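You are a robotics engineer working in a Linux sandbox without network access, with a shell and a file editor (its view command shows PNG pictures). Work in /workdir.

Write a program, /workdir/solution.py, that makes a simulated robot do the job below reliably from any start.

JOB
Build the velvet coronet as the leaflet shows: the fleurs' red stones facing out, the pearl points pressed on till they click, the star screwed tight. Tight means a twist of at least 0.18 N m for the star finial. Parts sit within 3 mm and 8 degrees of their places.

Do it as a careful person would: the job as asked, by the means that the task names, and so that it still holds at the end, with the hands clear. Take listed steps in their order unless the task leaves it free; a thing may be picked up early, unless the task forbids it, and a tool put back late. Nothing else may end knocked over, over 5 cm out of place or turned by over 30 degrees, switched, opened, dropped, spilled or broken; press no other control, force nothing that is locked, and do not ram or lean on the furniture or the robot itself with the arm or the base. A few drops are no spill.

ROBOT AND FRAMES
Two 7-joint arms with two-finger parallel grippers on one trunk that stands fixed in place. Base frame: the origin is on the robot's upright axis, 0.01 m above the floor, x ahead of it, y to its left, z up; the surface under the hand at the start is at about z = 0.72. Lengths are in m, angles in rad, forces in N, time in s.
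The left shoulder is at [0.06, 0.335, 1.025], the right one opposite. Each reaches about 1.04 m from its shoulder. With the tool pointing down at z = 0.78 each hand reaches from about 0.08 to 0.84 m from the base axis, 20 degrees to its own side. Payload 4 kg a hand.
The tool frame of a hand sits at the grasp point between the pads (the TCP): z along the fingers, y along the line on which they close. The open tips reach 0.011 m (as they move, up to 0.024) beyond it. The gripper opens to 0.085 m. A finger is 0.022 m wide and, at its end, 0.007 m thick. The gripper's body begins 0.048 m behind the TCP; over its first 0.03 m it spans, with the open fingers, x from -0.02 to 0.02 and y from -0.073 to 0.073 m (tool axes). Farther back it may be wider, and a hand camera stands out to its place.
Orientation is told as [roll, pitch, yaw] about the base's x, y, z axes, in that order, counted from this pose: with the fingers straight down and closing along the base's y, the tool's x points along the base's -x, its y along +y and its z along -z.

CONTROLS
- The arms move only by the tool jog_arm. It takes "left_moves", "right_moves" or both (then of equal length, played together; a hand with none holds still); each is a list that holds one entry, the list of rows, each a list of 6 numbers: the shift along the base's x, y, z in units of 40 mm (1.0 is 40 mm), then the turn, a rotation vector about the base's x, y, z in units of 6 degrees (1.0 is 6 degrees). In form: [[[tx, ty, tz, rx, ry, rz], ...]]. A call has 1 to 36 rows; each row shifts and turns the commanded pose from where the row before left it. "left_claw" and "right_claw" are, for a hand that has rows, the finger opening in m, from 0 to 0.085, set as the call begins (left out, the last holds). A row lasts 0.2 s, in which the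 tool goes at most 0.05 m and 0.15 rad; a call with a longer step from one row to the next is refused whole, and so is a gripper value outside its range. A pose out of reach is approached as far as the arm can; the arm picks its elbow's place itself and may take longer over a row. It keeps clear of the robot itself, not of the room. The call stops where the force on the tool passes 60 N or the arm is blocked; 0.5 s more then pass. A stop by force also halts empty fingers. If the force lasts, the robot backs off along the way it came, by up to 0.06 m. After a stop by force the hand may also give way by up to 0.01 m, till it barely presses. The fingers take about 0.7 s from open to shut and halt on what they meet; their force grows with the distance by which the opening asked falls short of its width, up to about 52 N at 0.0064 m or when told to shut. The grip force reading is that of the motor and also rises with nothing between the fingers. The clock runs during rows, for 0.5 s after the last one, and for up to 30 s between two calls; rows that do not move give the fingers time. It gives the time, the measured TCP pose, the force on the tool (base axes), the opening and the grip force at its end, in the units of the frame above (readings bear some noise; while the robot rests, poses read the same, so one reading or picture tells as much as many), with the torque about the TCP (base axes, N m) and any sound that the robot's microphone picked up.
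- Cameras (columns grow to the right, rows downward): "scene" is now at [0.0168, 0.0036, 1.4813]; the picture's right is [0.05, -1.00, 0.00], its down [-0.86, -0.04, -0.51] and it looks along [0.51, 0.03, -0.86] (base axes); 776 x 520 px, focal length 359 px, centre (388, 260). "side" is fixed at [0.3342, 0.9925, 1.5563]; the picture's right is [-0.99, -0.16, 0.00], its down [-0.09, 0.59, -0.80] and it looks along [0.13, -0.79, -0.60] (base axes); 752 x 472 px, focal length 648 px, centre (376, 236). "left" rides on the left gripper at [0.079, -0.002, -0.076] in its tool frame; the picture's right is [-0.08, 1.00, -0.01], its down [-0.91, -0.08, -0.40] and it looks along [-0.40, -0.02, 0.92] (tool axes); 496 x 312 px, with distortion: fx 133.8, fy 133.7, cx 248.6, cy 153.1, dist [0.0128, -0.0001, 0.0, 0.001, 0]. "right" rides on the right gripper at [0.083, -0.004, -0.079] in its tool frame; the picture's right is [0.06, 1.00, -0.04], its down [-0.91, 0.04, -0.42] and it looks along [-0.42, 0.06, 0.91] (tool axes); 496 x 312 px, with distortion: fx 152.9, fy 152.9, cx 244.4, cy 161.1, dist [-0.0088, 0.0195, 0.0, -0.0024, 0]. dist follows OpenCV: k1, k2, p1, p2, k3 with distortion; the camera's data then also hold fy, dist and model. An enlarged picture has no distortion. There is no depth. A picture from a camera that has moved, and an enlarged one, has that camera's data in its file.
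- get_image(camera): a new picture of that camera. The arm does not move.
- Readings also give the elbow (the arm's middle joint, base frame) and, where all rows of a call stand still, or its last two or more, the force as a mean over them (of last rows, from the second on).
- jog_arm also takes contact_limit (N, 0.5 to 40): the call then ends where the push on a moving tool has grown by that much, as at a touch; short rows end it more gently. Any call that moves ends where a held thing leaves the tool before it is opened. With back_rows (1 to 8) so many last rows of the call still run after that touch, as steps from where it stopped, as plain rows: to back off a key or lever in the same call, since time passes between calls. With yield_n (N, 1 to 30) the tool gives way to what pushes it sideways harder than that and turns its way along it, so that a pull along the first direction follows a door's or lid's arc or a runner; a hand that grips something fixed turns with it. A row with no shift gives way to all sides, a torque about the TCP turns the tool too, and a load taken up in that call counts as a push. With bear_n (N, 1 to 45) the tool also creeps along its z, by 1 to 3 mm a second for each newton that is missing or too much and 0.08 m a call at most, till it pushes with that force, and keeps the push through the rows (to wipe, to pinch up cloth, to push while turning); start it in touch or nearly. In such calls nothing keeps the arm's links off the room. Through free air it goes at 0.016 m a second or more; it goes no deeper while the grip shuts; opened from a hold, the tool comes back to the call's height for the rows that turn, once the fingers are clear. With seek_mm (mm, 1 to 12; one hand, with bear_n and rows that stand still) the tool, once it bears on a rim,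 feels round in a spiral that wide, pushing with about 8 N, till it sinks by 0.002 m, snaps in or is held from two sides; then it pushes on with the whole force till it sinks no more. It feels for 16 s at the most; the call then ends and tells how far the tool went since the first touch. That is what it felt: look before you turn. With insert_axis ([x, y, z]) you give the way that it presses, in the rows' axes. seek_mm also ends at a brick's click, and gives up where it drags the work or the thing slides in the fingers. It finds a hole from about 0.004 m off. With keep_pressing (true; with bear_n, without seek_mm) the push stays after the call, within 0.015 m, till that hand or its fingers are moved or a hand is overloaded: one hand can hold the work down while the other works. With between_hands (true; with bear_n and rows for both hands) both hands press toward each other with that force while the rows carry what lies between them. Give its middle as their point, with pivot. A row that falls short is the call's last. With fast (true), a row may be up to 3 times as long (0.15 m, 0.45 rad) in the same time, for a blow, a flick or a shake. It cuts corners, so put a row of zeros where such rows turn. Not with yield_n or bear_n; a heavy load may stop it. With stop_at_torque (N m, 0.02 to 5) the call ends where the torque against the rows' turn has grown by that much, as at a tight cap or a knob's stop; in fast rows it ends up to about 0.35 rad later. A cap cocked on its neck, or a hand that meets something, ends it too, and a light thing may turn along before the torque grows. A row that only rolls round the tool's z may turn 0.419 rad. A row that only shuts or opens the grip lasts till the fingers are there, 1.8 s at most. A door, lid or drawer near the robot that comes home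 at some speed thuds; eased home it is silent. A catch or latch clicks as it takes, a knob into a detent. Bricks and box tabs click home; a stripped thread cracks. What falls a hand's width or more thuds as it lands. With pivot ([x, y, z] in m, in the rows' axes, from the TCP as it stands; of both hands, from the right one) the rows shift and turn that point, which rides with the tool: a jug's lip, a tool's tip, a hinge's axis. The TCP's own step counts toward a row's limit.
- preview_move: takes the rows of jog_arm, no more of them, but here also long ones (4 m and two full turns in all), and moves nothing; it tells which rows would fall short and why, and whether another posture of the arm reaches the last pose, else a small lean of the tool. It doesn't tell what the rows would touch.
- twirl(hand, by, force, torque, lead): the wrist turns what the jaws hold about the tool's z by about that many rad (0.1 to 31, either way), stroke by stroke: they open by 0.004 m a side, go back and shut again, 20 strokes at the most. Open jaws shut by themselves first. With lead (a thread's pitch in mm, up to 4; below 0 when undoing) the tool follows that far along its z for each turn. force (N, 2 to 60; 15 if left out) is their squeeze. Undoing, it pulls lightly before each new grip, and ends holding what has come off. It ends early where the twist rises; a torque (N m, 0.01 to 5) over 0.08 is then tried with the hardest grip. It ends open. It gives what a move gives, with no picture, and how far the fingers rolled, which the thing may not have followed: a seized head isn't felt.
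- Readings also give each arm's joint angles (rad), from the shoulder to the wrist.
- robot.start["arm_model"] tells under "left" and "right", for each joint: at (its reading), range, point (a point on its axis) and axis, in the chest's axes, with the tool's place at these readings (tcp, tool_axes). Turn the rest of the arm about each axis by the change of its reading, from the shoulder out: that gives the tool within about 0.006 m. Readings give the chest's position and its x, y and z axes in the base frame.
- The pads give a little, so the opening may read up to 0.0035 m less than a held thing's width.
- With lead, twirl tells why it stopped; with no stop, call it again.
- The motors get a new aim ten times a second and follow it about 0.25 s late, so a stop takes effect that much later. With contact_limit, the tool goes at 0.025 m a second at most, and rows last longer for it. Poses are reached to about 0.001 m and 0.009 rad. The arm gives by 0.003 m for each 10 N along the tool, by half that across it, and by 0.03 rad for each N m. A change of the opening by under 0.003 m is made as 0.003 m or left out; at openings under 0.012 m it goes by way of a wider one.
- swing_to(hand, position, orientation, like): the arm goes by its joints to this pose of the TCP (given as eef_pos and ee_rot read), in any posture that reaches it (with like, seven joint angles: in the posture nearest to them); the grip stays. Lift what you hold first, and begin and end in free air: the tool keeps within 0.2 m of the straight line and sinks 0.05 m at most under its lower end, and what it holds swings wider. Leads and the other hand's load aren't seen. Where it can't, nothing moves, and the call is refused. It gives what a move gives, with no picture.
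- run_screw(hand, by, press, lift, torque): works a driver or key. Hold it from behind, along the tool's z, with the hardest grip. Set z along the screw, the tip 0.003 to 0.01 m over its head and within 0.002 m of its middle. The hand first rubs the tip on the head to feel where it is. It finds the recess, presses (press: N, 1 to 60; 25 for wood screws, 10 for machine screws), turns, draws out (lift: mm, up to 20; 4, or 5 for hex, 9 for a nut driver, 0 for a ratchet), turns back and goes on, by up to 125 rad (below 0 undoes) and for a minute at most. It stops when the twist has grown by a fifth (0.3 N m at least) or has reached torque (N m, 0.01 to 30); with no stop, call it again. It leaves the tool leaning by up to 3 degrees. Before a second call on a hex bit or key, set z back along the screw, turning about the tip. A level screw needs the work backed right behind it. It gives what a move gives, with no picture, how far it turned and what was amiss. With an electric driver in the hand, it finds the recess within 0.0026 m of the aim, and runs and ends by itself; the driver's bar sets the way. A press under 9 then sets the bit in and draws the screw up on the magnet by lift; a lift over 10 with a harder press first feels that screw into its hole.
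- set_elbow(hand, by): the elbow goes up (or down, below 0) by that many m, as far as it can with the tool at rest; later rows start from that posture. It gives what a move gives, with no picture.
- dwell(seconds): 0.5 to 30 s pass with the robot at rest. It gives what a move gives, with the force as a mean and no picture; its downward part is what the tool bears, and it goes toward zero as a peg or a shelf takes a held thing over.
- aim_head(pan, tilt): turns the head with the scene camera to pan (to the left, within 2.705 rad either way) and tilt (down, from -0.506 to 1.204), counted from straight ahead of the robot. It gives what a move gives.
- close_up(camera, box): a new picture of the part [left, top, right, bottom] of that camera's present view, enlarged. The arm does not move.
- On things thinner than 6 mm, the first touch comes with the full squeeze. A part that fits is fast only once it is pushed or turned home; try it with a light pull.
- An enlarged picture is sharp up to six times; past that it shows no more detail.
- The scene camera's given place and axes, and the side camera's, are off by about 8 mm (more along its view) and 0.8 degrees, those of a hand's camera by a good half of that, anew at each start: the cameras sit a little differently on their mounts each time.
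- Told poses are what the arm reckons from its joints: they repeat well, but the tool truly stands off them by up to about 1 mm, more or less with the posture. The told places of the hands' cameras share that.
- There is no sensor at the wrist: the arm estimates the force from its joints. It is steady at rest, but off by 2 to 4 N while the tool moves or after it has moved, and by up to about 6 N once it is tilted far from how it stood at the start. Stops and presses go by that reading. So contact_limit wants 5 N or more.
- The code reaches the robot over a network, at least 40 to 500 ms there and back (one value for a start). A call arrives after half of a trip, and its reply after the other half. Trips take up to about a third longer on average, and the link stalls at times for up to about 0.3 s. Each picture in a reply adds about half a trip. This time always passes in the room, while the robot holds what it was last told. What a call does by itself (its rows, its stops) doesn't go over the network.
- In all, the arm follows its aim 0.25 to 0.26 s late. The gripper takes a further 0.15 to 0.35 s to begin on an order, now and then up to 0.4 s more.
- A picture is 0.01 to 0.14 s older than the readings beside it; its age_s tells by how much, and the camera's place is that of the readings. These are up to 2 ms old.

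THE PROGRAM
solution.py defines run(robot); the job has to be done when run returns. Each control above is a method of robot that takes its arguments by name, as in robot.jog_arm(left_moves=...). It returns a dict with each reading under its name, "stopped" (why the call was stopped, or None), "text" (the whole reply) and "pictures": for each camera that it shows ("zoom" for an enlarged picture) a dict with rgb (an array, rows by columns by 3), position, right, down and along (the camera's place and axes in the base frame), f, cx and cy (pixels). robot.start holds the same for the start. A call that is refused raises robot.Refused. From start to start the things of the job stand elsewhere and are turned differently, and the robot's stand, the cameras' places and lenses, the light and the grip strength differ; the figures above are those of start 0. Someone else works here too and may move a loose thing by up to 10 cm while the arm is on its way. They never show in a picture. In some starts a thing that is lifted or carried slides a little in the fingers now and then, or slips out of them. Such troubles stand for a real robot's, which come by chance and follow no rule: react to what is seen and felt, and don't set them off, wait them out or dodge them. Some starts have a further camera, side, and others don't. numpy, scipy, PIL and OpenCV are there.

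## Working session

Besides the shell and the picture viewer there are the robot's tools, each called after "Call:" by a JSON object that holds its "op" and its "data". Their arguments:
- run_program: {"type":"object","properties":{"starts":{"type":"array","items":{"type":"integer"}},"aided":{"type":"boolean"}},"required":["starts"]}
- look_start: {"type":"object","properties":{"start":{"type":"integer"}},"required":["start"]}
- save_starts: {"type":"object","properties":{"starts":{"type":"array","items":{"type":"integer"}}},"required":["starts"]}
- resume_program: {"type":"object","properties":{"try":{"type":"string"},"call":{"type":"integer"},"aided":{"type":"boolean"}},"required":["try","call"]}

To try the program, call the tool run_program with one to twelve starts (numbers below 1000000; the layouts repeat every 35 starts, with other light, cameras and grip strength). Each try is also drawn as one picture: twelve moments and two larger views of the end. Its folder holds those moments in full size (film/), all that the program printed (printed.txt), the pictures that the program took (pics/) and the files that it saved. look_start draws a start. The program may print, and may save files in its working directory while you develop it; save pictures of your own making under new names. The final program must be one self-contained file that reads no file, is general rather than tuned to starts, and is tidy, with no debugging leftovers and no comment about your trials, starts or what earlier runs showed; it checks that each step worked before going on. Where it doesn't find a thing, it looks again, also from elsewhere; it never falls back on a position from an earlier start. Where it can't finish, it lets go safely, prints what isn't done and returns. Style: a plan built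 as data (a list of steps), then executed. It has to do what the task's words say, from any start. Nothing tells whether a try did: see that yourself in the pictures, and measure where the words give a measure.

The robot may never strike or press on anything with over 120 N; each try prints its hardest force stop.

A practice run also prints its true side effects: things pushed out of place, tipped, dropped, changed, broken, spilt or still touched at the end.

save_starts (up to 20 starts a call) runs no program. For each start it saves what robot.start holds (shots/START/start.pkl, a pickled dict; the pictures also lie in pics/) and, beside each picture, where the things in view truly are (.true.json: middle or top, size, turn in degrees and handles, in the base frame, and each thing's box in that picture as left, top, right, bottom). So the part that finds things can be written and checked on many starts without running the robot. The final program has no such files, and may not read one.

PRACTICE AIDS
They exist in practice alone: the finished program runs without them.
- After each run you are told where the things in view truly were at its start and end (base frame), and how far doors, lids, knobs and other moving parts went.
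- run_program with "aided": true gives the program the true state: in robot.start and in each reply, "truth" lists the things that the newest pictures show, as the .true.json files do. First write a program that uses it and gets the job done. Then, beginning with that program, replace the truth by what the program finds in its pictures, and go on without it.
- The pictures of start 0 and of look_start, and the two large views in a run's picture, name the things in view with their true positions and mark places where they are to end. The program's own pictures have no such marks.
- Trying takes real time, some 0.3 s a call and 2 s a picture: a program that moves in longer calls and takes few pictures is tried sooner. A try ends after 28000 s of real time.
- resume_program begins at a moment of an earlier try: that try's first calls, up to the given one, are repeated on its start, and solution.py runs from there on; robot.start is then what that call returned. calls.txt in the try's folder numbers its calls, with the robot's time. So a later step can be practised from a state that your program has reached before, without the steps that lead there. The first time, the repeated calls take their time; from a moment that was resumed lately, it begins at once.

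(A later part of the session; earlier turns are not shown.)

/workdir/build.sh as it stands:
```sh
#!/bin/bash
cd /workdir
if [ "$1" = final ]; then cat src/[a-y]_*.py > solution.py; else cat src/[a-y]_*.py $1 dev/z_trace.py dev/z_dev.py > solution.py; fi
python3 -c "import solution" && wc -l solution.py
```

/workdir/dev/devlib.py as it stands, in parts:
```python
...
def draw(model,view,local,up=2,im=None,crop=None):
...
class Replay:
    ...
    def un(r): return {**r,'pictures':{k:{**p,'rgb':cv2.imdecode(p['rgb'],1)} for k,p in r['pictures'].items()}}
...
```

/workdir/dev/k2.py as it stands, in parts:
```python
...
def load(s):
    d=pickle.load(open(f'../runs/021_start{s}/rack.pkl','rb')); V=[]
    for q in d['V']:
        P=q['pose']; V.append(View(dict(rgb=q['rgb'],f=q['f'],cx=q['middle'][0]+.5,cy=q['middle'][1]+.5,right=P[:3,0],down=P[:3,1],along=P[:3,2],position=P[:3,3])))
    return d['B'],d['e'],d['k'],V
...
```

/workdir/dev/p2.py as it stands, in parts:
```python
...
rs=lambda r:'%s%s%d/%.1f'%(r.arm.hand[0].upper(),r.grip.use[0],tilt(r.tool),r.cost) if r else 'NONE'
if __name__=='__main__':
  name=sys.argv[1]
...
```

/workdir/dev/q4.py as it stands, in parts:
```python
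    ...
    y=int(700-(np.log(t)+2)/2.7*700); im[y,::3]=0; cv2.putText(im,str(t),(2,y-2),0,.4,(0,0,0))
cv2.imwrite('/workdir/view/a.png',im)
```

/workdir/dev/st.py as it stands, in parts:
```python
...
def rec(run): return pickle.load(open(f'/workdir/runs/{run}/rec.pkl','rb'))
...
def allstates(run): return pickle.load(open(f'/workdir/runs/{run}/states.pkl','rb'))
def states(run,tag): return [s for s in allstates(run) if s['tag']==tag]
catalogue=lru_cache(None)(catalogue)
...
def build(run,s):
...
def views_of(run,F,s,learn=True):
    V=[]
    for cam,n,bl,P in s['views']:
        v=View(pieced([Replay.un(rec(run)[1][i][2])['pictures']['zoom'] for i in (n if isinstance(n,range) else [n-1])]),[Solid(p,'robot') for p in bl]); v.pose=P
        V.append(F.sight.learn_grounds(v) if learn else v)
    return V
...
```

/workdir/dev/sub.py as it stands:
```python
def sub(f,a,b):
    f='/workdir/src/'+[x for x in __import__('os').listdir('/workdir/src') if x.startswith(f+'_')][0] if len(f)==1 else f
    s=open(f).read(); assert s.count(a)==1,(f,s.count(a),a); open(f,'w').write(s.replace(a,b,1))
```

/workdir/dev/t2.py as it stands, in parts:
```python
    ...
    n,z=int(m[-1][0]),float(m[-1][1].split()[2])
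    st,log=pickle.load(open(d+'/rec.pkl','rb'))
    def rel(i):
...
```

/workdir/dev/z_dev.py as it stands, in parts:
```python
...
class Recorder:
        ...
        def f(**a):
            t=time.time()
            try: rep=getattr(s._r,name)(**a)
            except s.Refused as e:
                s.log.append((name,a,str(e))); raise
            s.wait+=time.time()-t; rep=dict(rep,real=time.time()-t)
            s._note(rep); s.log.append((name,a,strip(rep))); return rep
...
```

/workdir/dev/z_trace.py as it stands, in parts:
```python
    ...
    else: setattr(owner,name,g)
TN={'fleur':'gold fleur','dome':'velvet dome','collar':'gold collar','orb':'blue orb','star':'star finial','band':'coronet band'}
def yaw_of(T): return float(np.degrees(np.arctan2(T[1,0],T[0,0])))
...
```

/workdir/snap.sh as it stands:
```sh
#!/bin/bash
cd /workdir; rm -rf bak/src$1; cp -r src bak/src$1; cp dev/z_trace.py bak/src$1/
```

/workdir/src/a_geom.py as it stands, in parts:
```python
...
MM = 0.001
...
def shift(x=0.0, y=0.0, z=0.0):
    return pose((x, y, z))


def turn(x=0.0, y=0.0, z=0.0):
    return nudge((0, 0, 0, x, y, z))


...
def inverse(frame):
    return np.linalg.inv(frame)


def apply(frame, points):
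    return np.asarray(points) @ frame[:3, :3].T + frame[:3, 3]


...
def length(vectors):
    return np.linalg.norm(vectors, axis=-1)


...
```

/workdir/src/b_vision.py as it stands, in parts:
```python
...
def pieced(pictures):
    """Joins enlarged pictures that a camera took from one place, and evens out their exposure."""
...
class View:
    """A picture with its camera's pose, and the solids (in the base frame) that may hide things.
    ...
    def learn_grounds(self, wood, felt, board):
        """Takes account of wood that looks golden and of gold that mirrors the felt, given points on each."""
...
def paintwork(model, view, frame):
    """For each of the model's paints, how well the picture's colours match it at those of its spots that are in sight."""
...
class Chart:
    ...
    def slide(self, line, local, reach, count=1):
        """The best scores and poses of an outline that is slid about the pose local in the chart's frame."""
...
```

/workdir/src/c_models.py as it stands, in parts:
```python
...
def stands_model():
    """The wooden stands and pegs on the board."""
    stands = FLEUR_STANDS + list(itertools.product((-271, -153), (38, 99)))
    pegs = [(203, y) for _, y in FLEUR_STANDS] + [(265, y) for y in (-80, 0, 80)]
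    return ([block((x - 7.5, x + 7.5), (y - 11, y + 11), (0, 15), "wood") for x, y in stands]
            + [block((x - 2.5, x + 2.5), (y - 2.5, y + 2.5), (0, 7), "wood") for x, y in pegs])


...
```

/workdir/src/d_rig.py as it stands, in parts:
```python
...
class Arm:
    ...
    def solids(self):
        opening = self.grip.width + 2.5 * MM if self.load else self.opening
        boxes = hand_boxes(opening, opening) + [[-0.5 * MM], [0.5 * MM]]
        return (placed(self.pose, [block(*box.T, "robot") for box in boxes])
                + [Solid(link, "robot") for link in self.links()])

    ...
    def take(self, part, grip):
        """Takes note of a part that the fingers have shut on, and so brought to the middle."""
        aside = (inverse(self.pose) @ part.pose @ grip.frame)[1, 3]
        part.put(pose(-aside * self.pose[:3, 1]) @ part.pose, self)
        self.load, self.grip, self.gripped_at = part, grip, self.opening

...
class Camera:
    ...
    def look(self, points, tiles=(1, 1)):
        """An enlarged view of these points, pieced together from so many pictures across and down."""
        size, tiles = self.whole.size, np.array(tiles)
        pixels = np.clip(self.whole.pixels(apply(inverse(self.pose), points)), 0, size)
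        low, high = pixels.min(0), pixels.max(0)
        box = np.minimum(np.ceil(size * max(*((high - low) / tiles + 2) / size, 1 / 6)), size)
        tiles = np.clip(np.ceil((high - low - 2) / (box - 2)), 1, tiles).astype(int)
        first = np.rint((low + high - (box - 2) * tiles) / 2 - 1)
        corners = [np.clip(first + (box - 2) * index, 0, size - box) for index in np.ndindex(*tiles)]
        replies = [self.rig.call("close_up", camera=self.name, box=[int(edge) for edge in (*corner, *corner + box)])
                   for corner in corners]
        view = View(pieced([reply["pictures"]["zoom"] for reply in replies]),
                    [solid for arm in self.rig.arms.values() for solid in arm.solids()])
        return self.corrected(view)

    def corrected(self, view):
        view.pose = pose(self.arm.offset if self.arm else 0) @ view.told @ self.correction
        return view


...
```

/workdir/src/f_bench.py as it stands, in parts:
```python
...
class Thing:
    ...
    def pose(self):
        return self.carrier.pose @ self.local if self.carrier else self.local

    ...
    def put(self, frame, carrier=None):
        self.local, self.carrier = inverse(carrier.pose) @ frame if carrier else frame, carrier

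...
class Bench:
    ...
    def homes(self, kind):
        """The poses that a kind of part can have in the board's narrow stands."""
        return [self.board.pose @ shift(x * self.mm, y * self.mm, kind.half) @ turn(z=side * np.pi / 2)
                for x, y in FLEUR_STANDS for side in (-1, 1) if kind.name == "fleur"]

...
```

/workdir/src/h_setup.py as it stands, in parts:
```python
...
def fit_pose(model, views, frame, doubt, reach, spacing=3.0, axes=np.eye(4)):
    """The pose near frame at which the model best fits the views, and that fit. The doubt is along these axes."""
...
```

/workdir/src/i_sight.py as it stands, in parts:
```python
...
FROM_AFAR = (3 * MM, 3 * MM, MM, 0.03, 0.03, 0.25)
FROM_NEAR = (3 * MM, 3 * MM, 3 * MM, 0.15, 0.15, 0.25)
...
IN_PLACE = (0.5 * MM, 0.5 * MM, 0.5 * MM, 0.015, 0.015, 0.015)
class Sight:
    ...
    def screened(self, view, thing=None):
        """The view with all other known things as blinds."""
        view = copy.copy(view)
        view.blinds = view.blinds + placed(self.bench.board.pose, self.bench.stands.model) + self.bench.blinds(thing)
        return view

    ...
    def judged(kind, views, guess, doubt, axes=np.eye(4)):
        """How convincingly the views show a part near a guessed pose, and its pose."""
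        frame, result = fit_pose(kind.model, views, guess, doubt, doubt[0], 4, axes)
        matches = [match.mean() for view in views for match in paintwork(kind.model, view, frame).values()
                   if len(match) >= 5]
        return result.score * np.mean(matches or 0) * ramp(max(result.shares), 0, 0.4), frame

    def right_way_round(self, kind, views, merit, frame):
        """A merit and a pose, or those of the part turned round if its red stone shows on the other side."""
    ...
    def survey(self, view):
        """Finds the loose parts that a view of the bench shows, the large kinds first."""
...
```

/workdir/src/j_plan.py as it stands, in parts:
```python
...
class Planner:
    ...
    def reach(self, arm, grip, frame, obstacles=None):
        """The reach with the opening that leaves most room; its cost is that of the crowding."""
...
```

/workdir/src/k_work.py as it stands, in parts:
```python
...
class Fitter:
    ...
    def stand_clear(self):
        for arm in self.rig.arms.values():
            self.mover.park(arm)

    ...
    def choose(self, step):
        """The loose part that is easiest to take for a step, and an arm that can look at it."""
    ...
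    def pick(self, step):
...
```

```bash
cd /workdir && sed -n 196,268p src/d_rig.py; cat > dev/sv.py <<'EOF'
from st import *
TN={'fleur':'gold fleur','dome':'velvet dome','collar':'gold collar','orb':'blue orb','star':'star finial'}
def first_survey(run):
    s0=[s for s in allstates(run) if s['parts']][0]; F,s=build(run,s0); n=s['n']; L=rec(run)[1]
    idx=[i for i in range(n) if L[i][0]=='close_up' and L[i][1]['camera']=='scene'][-7:-1]
    v=View(pieced([Replay.un(L[i][2])['pictures']['zoom'] for i in idx]),[so for a in F.rig.arms.values() for so in a.solids()])
    F.rig.cameras['scene'].corrected(v); F.sight.learn_grounds(v)
    for p in F.bench.parts: p.put(None)
    T={}
    for r in [rec(run)[0]]+[L[i][2] for i in idx]:
        for k,t in enumerate(r.get('truth') or []):
            pass
    truth=max([r.get('truth') or [] for r in [L[i][2] for i in idx]+[rec(run)[0]]],key=len)
    return F,v,truth
def report(F,truth):
    bad=[]
    for p in F.bench.parts:
        if not p.known: bad.append(p.kind.name+':MISS'); continue
        q=apply(p.pose,(p.kind.corners.min(0)+p.kind.corners.max(0))/2)
        e=min([length(t['centre']-q) for t in truth if t['name']==TN.get(p.kind.name,p.kind.name)],default=9)
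        if e>.008: bad.append('%s@%.0f,%.0f'%(p.kind.name,*apply(inverse(F.bench.board.pose),p.position)[:2]*1e3))
    return bad
if __name__=='__main__':
    for run in sys.argv[1:]:
        F,v,truth=first_survey(run)
        if not truth: continue
        t0=time.time(); F.sight.survey(v); b=report(F,truth)
        print(run.replace('_start',':'),*b,end=' | ' if not b else '\n',flush=True); rec.cache_clear(); allstates.cache_clear()
    print('%.0fs'%(time.time()-t0))
EOF
cat > dev/q6.py <<'EOF'
from sv import *
F,v,truth=first_survey(sys.argv[1]); b=F.bench; k=b.kinds['fleur']; S=F.sight; ims=[]
for h in b.homes(k):
    sv=S.screened(v); m,f=S.judged(k,[sv],h,FROM_AFAR); res=fit_pose(k.model,[sv],h,FROM_AFAR,FROM_AFAR[0],4)[1]
    print('%.2f'%m,'%.2f'%res.score,{p:(len(a),round(float(a.mean()),2)) for p,a in paintwork(k.model,sv,f).items()},apply(inverse(b.board.pose),f[:3,3])*1e3)
    ims.append(draw(k.model,sv,inverse(v.pose)@f,up=4,crop=300))
cv2.imwrite('/workdir/view/a.png',np.vstack([np.hstack(ims[::2]),np.hstack(ims[1::2])]))
S.survey(v); print(report(F,truth))
for p in b.parts:
    if p.known: print(p.kind.name,'%.2f'%S.judged(p.kind,[S.screened(v,p)],p.pose,IN_PLACE)[0],end='; ')
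EOF
cd dev && python3 q6.py 039_start27 | sed "s/np.str_//g"
```

```text
        part.put(pose(-aside * self.pose[:3, 1]) @ part.pose, self)
        self.load, self.grip, self.gripped_at = part, grip, self.opening

    def release(self, opening, frame, carrier=None):
        """Lets go of the load, which then has this pose."""
        self.load.put(frame, carrier)
        self.load = None
        self.ease()
        self.set_fingers(opening)

    def withdraw(self):
        self.slide(self.aim @ shift(z=-BACK_OFF))


class Camera:
    def __init__(self, rig, name, picture):
        self.rig, self.name = rig, name
        self.arm = rig.arms.get(name)
        self.whole = View(picture)
        self.mount = inverse(self.arm.pose) @ self.whole.told if self.arm else self.whole.told
        self.correction = np.eye(4)

    @property
    def pose(self):
        return (self.arm.pose if self.arm else np.eye(4)) @ self.mount @ self.correction

    def look(self, points, tiles=(1, 1)):
        """An enlarged view of these points, pieced together from so many pictures across and down."""
        size, tiles = self.whole.size, np.array(tiles)
        pixels = np.clip(self.whole.pixels(apply(inverse(self.pose), points)), 0, size)
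        low, high = pixels.min(0), pixels.max(0)
        box = np.minimum(np.ceil(size * max(*((high - low) / tiles + 2) / size, 1 / 6)), size)
        tiles = np.clip(np.ceil((high - low - 2) / (box - 2)), 1, tiles).astype(int)
        first = np.rint((low + high - (box - 2) * tiles) / 2 - 1)
        corners = [np.clip(first + (box - 2) * index, 0, size - box) for index in np.ndindex(*tiles)]
        replies = [self.rig.call("close_up", camera=self.name, box=[int(edge) for edge in (*corner, *corner + box)])
                   for corner in corners]
        view = View(pieced([reply["pictures"]["zoom"] for reply in replies]),
                    [solid for arm in self.rig.arms.values() for solid in arm.solids()])
        return self.corrected(view)

    def corrected(self, view):
        view.pose = pose(self.arm.offset if self.arm else 0) @ view.told @ self.correction
        return view


class Rig:
    """The robot with its latest readings and the sounds that it has heard."""

    def __init__(self, robot):
        self.robot = robot
        self.readings = dict(robot.start)
        self.sounds = []
        self.arms = {hand: Arm(self, hand) for hand in HANDS}
        self.cameras = {name: Camera(self, name, robot.start["pictures"][name]) for name in ("scene", *HANDS)}

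    def call(self, control, **arguments):
        try:
            reply = getattr(self.robot, control)(**arguments)
        except self.robot.Refused as refusal:
            raise Trouble(f"{control} was refused: {refusal}") from refusal
        self.readings.update(reply)
        if reply.get("heard"):
            self.sounds.append(str(reply["heard"]))
        return reply

    def start_afresh(self):
        self.sounds.clear()
        for arm in self.arms.values():
            arm.setbacks.clear()

    def has_heard(self, sound):
        return any(sound in heard for heard in self.sounds)
0.03 0.17 {('red'): (21, 0.0), ('gold'): (115, 0.4)} [144.404 -99.392  30.349]
0.09 0.18 {('red'): (15, 0.0), ('gold'): (97, 0.48), ('bare'): (24, 1.0)} [ 145.308 -100.532   30.257]
0.12 0.27 {('red'): (22, 0.0), ('gold'): (114, 0.89)} [145.258 -33.563  30.103]
0.16 0.26 {('red'): (9, 0.0), ('gold'): (101, 0.9), ('bare'): (26, 1.0)} [146.623 -32.459  30.176]
0.15 0.33 {('red'): (22, 0.0), ('gold'): (114, 0.9)} [145.236  35.381  30.16 ]
0.21 0.33 {('red'): (15, 0.0), ('gold'): (96, 0.93), ('bare'): (23, 1.0)} [145.369  31.585  29.799]
0.13 0.30 {('red'): (22, 0.0), ('gold'): (114, 0.88)} [145.232 103.533  30.092]
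0.17 0.28 {('red'): (14, 0.0), ('gold'): (99, 0.86), ('bare'): (23, 1.0)} [145.626 104.114  30.153]
['fleur@145,69', 'star@148,121']
fleur 0.17; fleur 0.18; fleur 0.30; fleur 0.35; pearl point 0.58; pearl point 0.61; pearl point 0.68; pearl point 0.89; dome 0.38; silver arch 0.49; gold arch 0.67; collar 0.51; orb 0.39; star 0.26; 
```

View /workdir/view/a.png

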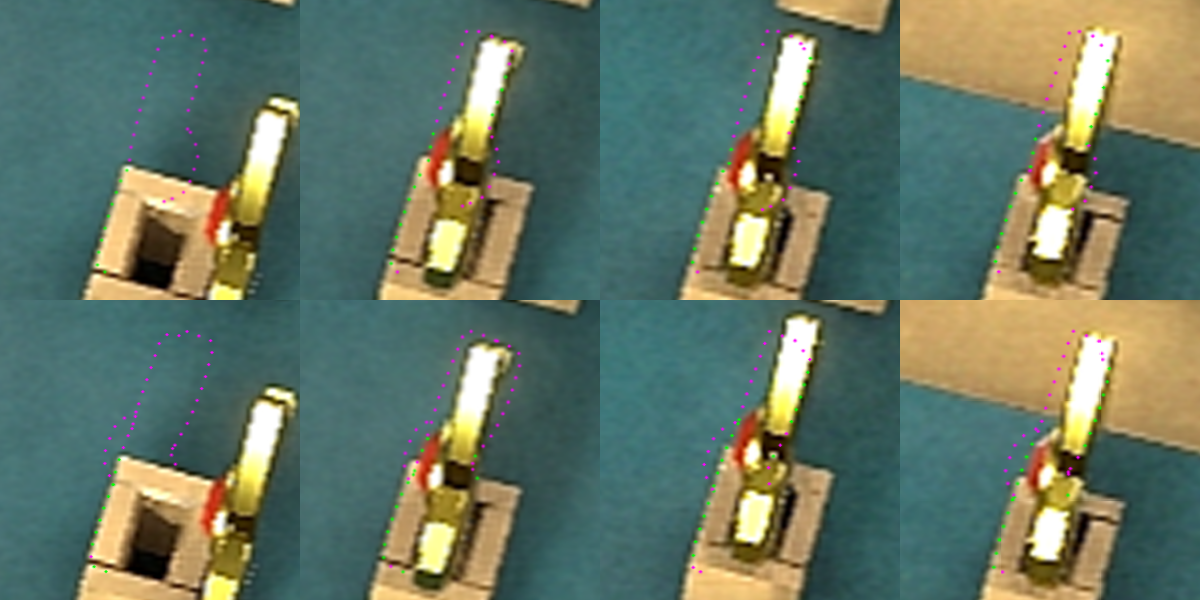

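```bash
cd /workdir && grep -n "in_wall" src/*.py | cut -c1-150; grep "inspect star" runs/039_start27/trace.txt | cut -c1-90; cat > dev/q7.py <<'EOF'
from st import *
import collections
R=collections.defaultdict(list)
for run in sorted(os.path.basename(os.path.dirname(f)) for f in glob.glob('/workdir/runs/0[23][2789]*/states.pkl')):
    if run<'027': continue
    for s in allstates(run):
        if s['tag']!='fetch': continue
        k=catalogue(1.0)[s['kind']]; P=apply(inverse(s['board'])@s['frame'],k.cloud*s['size'])/s['size']/MM
        sh=np.any([np.all((P>so.points.min(0))&(P<so.points.max(0)),1) for so in stands_model()],0).mean()
        R[s['kind']].append((round(float(sh),2),run,s['n']))
    allstates.cache_clear()
for k,v in R.items(): print(k,len(v),[(a,b[:3]+b[9:],c) for a,b,c in sorted(v)[::-1][:(30 if k=='star' else 3)]])
EOF
cd dev; python3 q7.py
```

```text
src/f_bench.py:104:    def in_wall(self, point):
src/i_sight.py:99:            plausible = doubts < 2 and self.bench.on_table(frame[:3, 3]) and not self.bench.in_wall(frame[:3, 3])
src/i_sight.py:139:                 and not self.bench.in_wall(frame[:3, 3])]
[95]  inspect star (149.1 106.7 17.7) 0.33 e(60.5 164.5 15.6) t37/82
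[160]  inspect star (148.4 107.3 14.2) 0.30 e(61.3 165.1 12.1) t31/82
[602]  inspect star (152.3 102.1 10.8) 0.22 e(55.4 163.4 8.6) t152/82
[611]  inspect star (152.4 104.7 12.8) 0.19 e(57.8 162.7 10.7) t134/82
[620]  inspect star (153.3 108.4 18.3) 0.26 e(61.2 161.0 16.2) t139/82
[629]  inspect star (153.2 109.2 19.7) 0.24 e(62.0 160.9 17.5) t139/82
[638]  inspect star (153.4 109.1 20.1) 0.25 e(61.9 160.7 17.9) t139/82
[651]  inspect star (153.2 110.1 16.7) 0.16 e(62.9 160.7 14.5) t129/82
[666]  inspect star (150.9 108.9 8.6) 0.14 e(62.3 163.2 6.4) t85/82
[677]  inspect star (151.3 102.9 5.3) 0.37 e(56.4 164.2 3.1) t20/82
[683]  inspect star (152.2 103.0 6.7) 0.25 e(56.3 163.3 4.5) t17/82
[689]  inspect star (152.4 102.8 6.8) 0.23 e(56.0 163.2 4.7) t18/82
[695]  inspect star (151.9 102.9 7.3) 0.22 e(56.2 163.7 5.1) t21/82
[701]  inspect star (151.9 102.7 7.1) 0.26 e(56.0 163.7 4.9) t20/82
[707]  inspect star (151.9 102.7 6.9) 0.25 e(56.0 163.7 4.7) t21/82
[713]  inspect star (152.1 103.0 7.1) 0.24 e(56.3 163.5 4.9) t18/82
fleur 665 [(0.18, '03965', 144), (0.18, '03965', 115), (0.18, '03965', 115)]
pearl point 753 [(0.02, '03965', 181), (0.02, '03957', 242), (0.02, '03957', 234)]
dome 84 [(0.0, '03965', 365), (0.0, '03965', 357), (0.0, '03962', 439)]
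silver arch 82 [(0.1, '03965', 397), (0.1, '03965', 389), (0.1, '03962', 461)]
gold arch 114 [(0.09, '03965', 426), (0.09, '03965', 418), (0.09, '03962', 498)]
collar 86 [(0.02, '02986', 467), (0.02, '02883', 422), (0.01, '03965', 488)]
orb 81 [(0.01, '03956', 468), (0.01, '02986', 506), (0.01, '02986', 498)]
star 155 [(0.43, '03927', 594), (0.41, '03927', 671), (0.41, '03927', 666), (0.34, '03927', 701), (0.34, '03927', 701), (0.34, '03927', 695), (0.34, '03927', 695), (0.33, '03927', 713), (0.33, '03927', 707), (0.33, '03927', 707), (0.33, '03927', 677), (0.33, '03927', 677), (0.31, '03927', 689), (0.31, '03927', 689), (0.31, '03927', 683), (0.31, '03927', 683), (0.25, '03927', 614), (0.25, '03927', 611), (0.25, '03927', 605), (0.25, '03927', 602), (0.2, '03927', 658), (0.18, '03927', 645), (0.12, '03927', 623), (0.12, '03927', 620), (0.11, '03927', 651), (0.1, '03927', 638), (0.1, '03927', 632), (0.1, '03927', 629), (0.01, '03965', 538), (0.01, '03930', 522)]
```

```bash
cd /workdir && cat > dev/e38.py <<'EOF'
from sub import sub
sub('f','''        return [self.board.pose @ shift(x * self.mm, y * self.mm, kind.half) @ turn(z=side * np.pi / 2)
                for x, y in FLEUR_STANDS for side in (-1, 1) if kind.name == "fleur"]
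''','''        return [self.board.pose @ shift((x + aside) * self.mm, y * self.mm, kind.half) @ turn(z=side * np.pi / 2)
                for x, y in FLEUR_STANDS for side in (-1, 1) for aside in (-2, 0, 2) if kind.name == "fleur"]

    def sunk(self, kind, frame):
        """The share of a part that lies within the wood of the stands, unless it is at home in them."""
        points = apply(inverse(self.board.pose) @ frame, kind.cloud)
        within = [np.all(abs(points - solid.centre) < np.ptp(solid.points, axis=0) / 2, 1) for solid in self.stands.model]
        return 0 if self.homes(kind) else np.any(within, 0).mean()
''')
sub('i','''        found = [(merit - 3 * length(frame[:3, 3] - part.position), frame)
''','''        found = [(merit - 3 * length(frame[:3, 3] - part.position) - 0.6 * self.bench.sunk(kind, frame), frame)
''')
sub('k','''        self.seated, self.doubted_grip = {}, None
''','''        self.seated, self.doubted_grip, self.not_taken = {}, None, []
''')
sub('k','''    def pick(self, step):
        part, looker = self.choose(step)
''','''    def pick(self, step):
        """Takes up a part for a step. After two failures in a row, the parts that were tried are looked for afresh."""
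        if len(self.not_taken) > 1:
            self.stand_clear()
            while self.not_taken:
                self.not_taken.pop().put(None)
        part, looker = self.choose(step)
        self.not_taken.append(part)
''')
sub('k','''        arm.take(part, reach.grip)
        arm.slide(shift(z=0.03) @ arm.aim, 8 * MM)
''','''        arm.take(part, reach.grip)
        self.not_taken.clear()
        arm.slide(shift(z=0.03) @ arm.aim, 8 * MM)
''')
EOF
cd dev; python3 e38.py; R=($(ls ../runs/0{27,28,29,32,39}*/rec.pkl | sed 's/..\/runs\///; s/\/rec.pkl//')); (OMP_NUM_THREADS=1 python3 sv.py ${R[@]} > /tmp/sv_new.txt 2>&1) & (SRC=/workdir/bak/src039 OMP_NUM_THREADS=1 python3 sv.py ${R[@]} > /tmp/sv_old.txt 2>&1); wait; cat /tmp/sv_old.txt; echo ======; cat /tmp/sv_new.txt
```

```text
Still running in the background as job /tmp/bash_jobs.1000/133617d6262c (pid 13907).
```

```bash
for i in $(seq 110); do [ -f /tmp/bash_jobs.1000/133617d6262c/rc ] && break; sleep 5; done; cat /tmp/sv_old.txt; echo ======; cat /tmp/sv_new.txt
```

```text
027:35 fleur@196,230 star@325,-125
027:43 star@338,29
027:45 | 027:46 gold arch@-308,121
027:52 | 027:70 | 027:71 | 027:73 | 027:74 | 027:75 pearl point@301,127
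027:76 collar@325,-53
027:82 silver arch:MISS
028:35 star@325,-125
028:43 star@338,29
028:77 | 028:78 | 028:79 | 028:80 | 028:81 | 028:83 star@307,150
028:84 | 028:85 pearl point@321,89 star@359,56
028:86 | 028:87 star@337,147
029:105 | 029:106 | 029:107 star@323,154
029:108 | 029:109 pearl point@302,-123
029:110 pearl point@301,127 pearl point@315,-103
029:78 | 029:79 | 029:81 | 029:86 | 029:88 pearl point@335,-119
029:89 star@330,111
032:27 fleur@153,-40 fleur@150,82
032:30 | 039:27 fleur@149,-121 fleur@374,-134 fleur@150,83 star@147,49
039:30 | ======
027:35 star@325,-125
027:43 star@338,29
027:45 | 027:46 gold arch@-308,121
027:52 | 027:70 | 027:71 | 027:73 | 027:74 | 027:75 pearl point@301,127
027:76 collar@325,-53
027:82 silver arch:MISS
028:35 star@325,-125
028:43 star@338,29
028:77 | 028:78 | 028:79 | 028:80 | 028:81 | 028:83 star@307,150
028:84 | 028:85 pearl point@321,89 star@359,56
028:86 | 028:87 star@337,147
029:105 | 029:106 | 029:107 star@323,154
029:108 | 029:109 pearl point@302,-123
029:110 pearl point@301,127 pearl point@315,-103
029:78 | 029:79 | 029:81 | 029:86 | 029:88 pearl point@335,-119
029:89 star@330,111
032:27 | 032:30 | 039:27 | 
```

```bash
cd /workdir/dev && for i in $(seq 30); do [ -f /tmp/bash_jobs.1000/133617d6262c/rc ] && break; sleep 5; done; tail -n 2 /tmp/sv_old.txt /tmp/sv_new.txt; cat > q8.py <<'EOF'
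from st import *
M=[]
for run in sys.argv[1:]:
    for s0 in allstates(run):
        if s0['tag'] not in ('confirm','sees_in_place') or s0['part']>3: continue
        F,s=build(run,s0); p=F.bench.parts[s['part']]; S=F.sight
        V=[S.screened(v,p) for v in views_of(run,F,s,s['tag']!='sees_in_place')]
        if s['tag']=='confirm': V=V[:2]
        r=[]
        for yaw in (0,np.pi):
            m,f=S.right_way_round(p.kind,V,*S.judged(p.kind,V,p.pose@turn(z=yaw),FROM_NEAR)); r.append((bool(f[:3,1]@p.pose[:3,1]>0),round(float(m),2)))
        if not (r[0][0] and r[1][0]): print(run,s['n'],s['tag'],len(V),r,flush=True)
        M.append(r[0][1])
    rec.cache_clear(); allstates.cache_clear()
print(len(M),np.percentile(M,[0,5,50]))
EOF
(OMP_NUM_THREADS=1 python3 q8.py 039_start{27,62,30,65,56,57} 032_start27 028_start{77,78,79,80,81,83,84,85} 029_start{105,106,107} > /tmp/o1.txt 2>&1) & OMP_NUM_THREADS=1 timeout 400 python3 i9.py 039_start27:130:602:611:620:638:651:677:683 032_start27:153:159 2>&1 | tail -14; wait; cat /tmp/o1.txt
```

```text
==> /tmp/sv_old.txt <==
039:57 | 039:62 fleur@373,-137
039:65 | 32s

==> /tmp/sv_new.txt <==
032:27 | 032:30 | 039:27 | 039:30 | 039:56 star@358,126
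039:57 | 039:62 | 039:65 | 33s
039_start27 130 fleur e0.6 t0/0
039_start27 602 star LOST
039_start27 611 star LOST
039_start27 620 star LOST
039_start27 638 star e173.2 t139/82
039_start27 651 star LOST
039_start27 677 star LOST
039_start27 683 star LOST
039_start27 good 0 40s
032_start27 153 fleur e1.0 t0/0
032_start27 159 fleur e1.1 t0/0
032_start27 good 0 12s
039_start27 133 confirm 2 [(False, 0.33), (False, 0.32)]
039_start27 152 sees_in_place 2 [(False, 0.5), (False, 0.5)]
039_start62 834 sees_in_place 1 [(True, 0.33), (False, 0.36)]
039_start30 804 sees_in_place 1 [(True, 0.45), (False, 0.37)]
039_start30 804 sees_in_place 1 [(True, 0.19), (False, 0.17)]
039_start30 806 sees_in_place 2 [(True, 0.0), (False, 0.0)]
039_start65 835 sees_in_place 1 [(True, 0.33), (False, 0.31)]
039_start56 796 sees_in_place 1 [(True, 0.52), (False, 0.26)]
039_start56 796 sees_in_place 1 [(True, 0.46), (False, 0.25)]
039_start57 813 sees_in_place 1 [(True, 0.58), (False, 0.45)]
032_start27 162 confirm 2 [(False, 0.33), (False, 0.35)]
178 [0.   0.33 0.44]
```

```bash
cd /workdir && ./build.sh && ./snap.sh 040
```

```text
2518 solution.py
```

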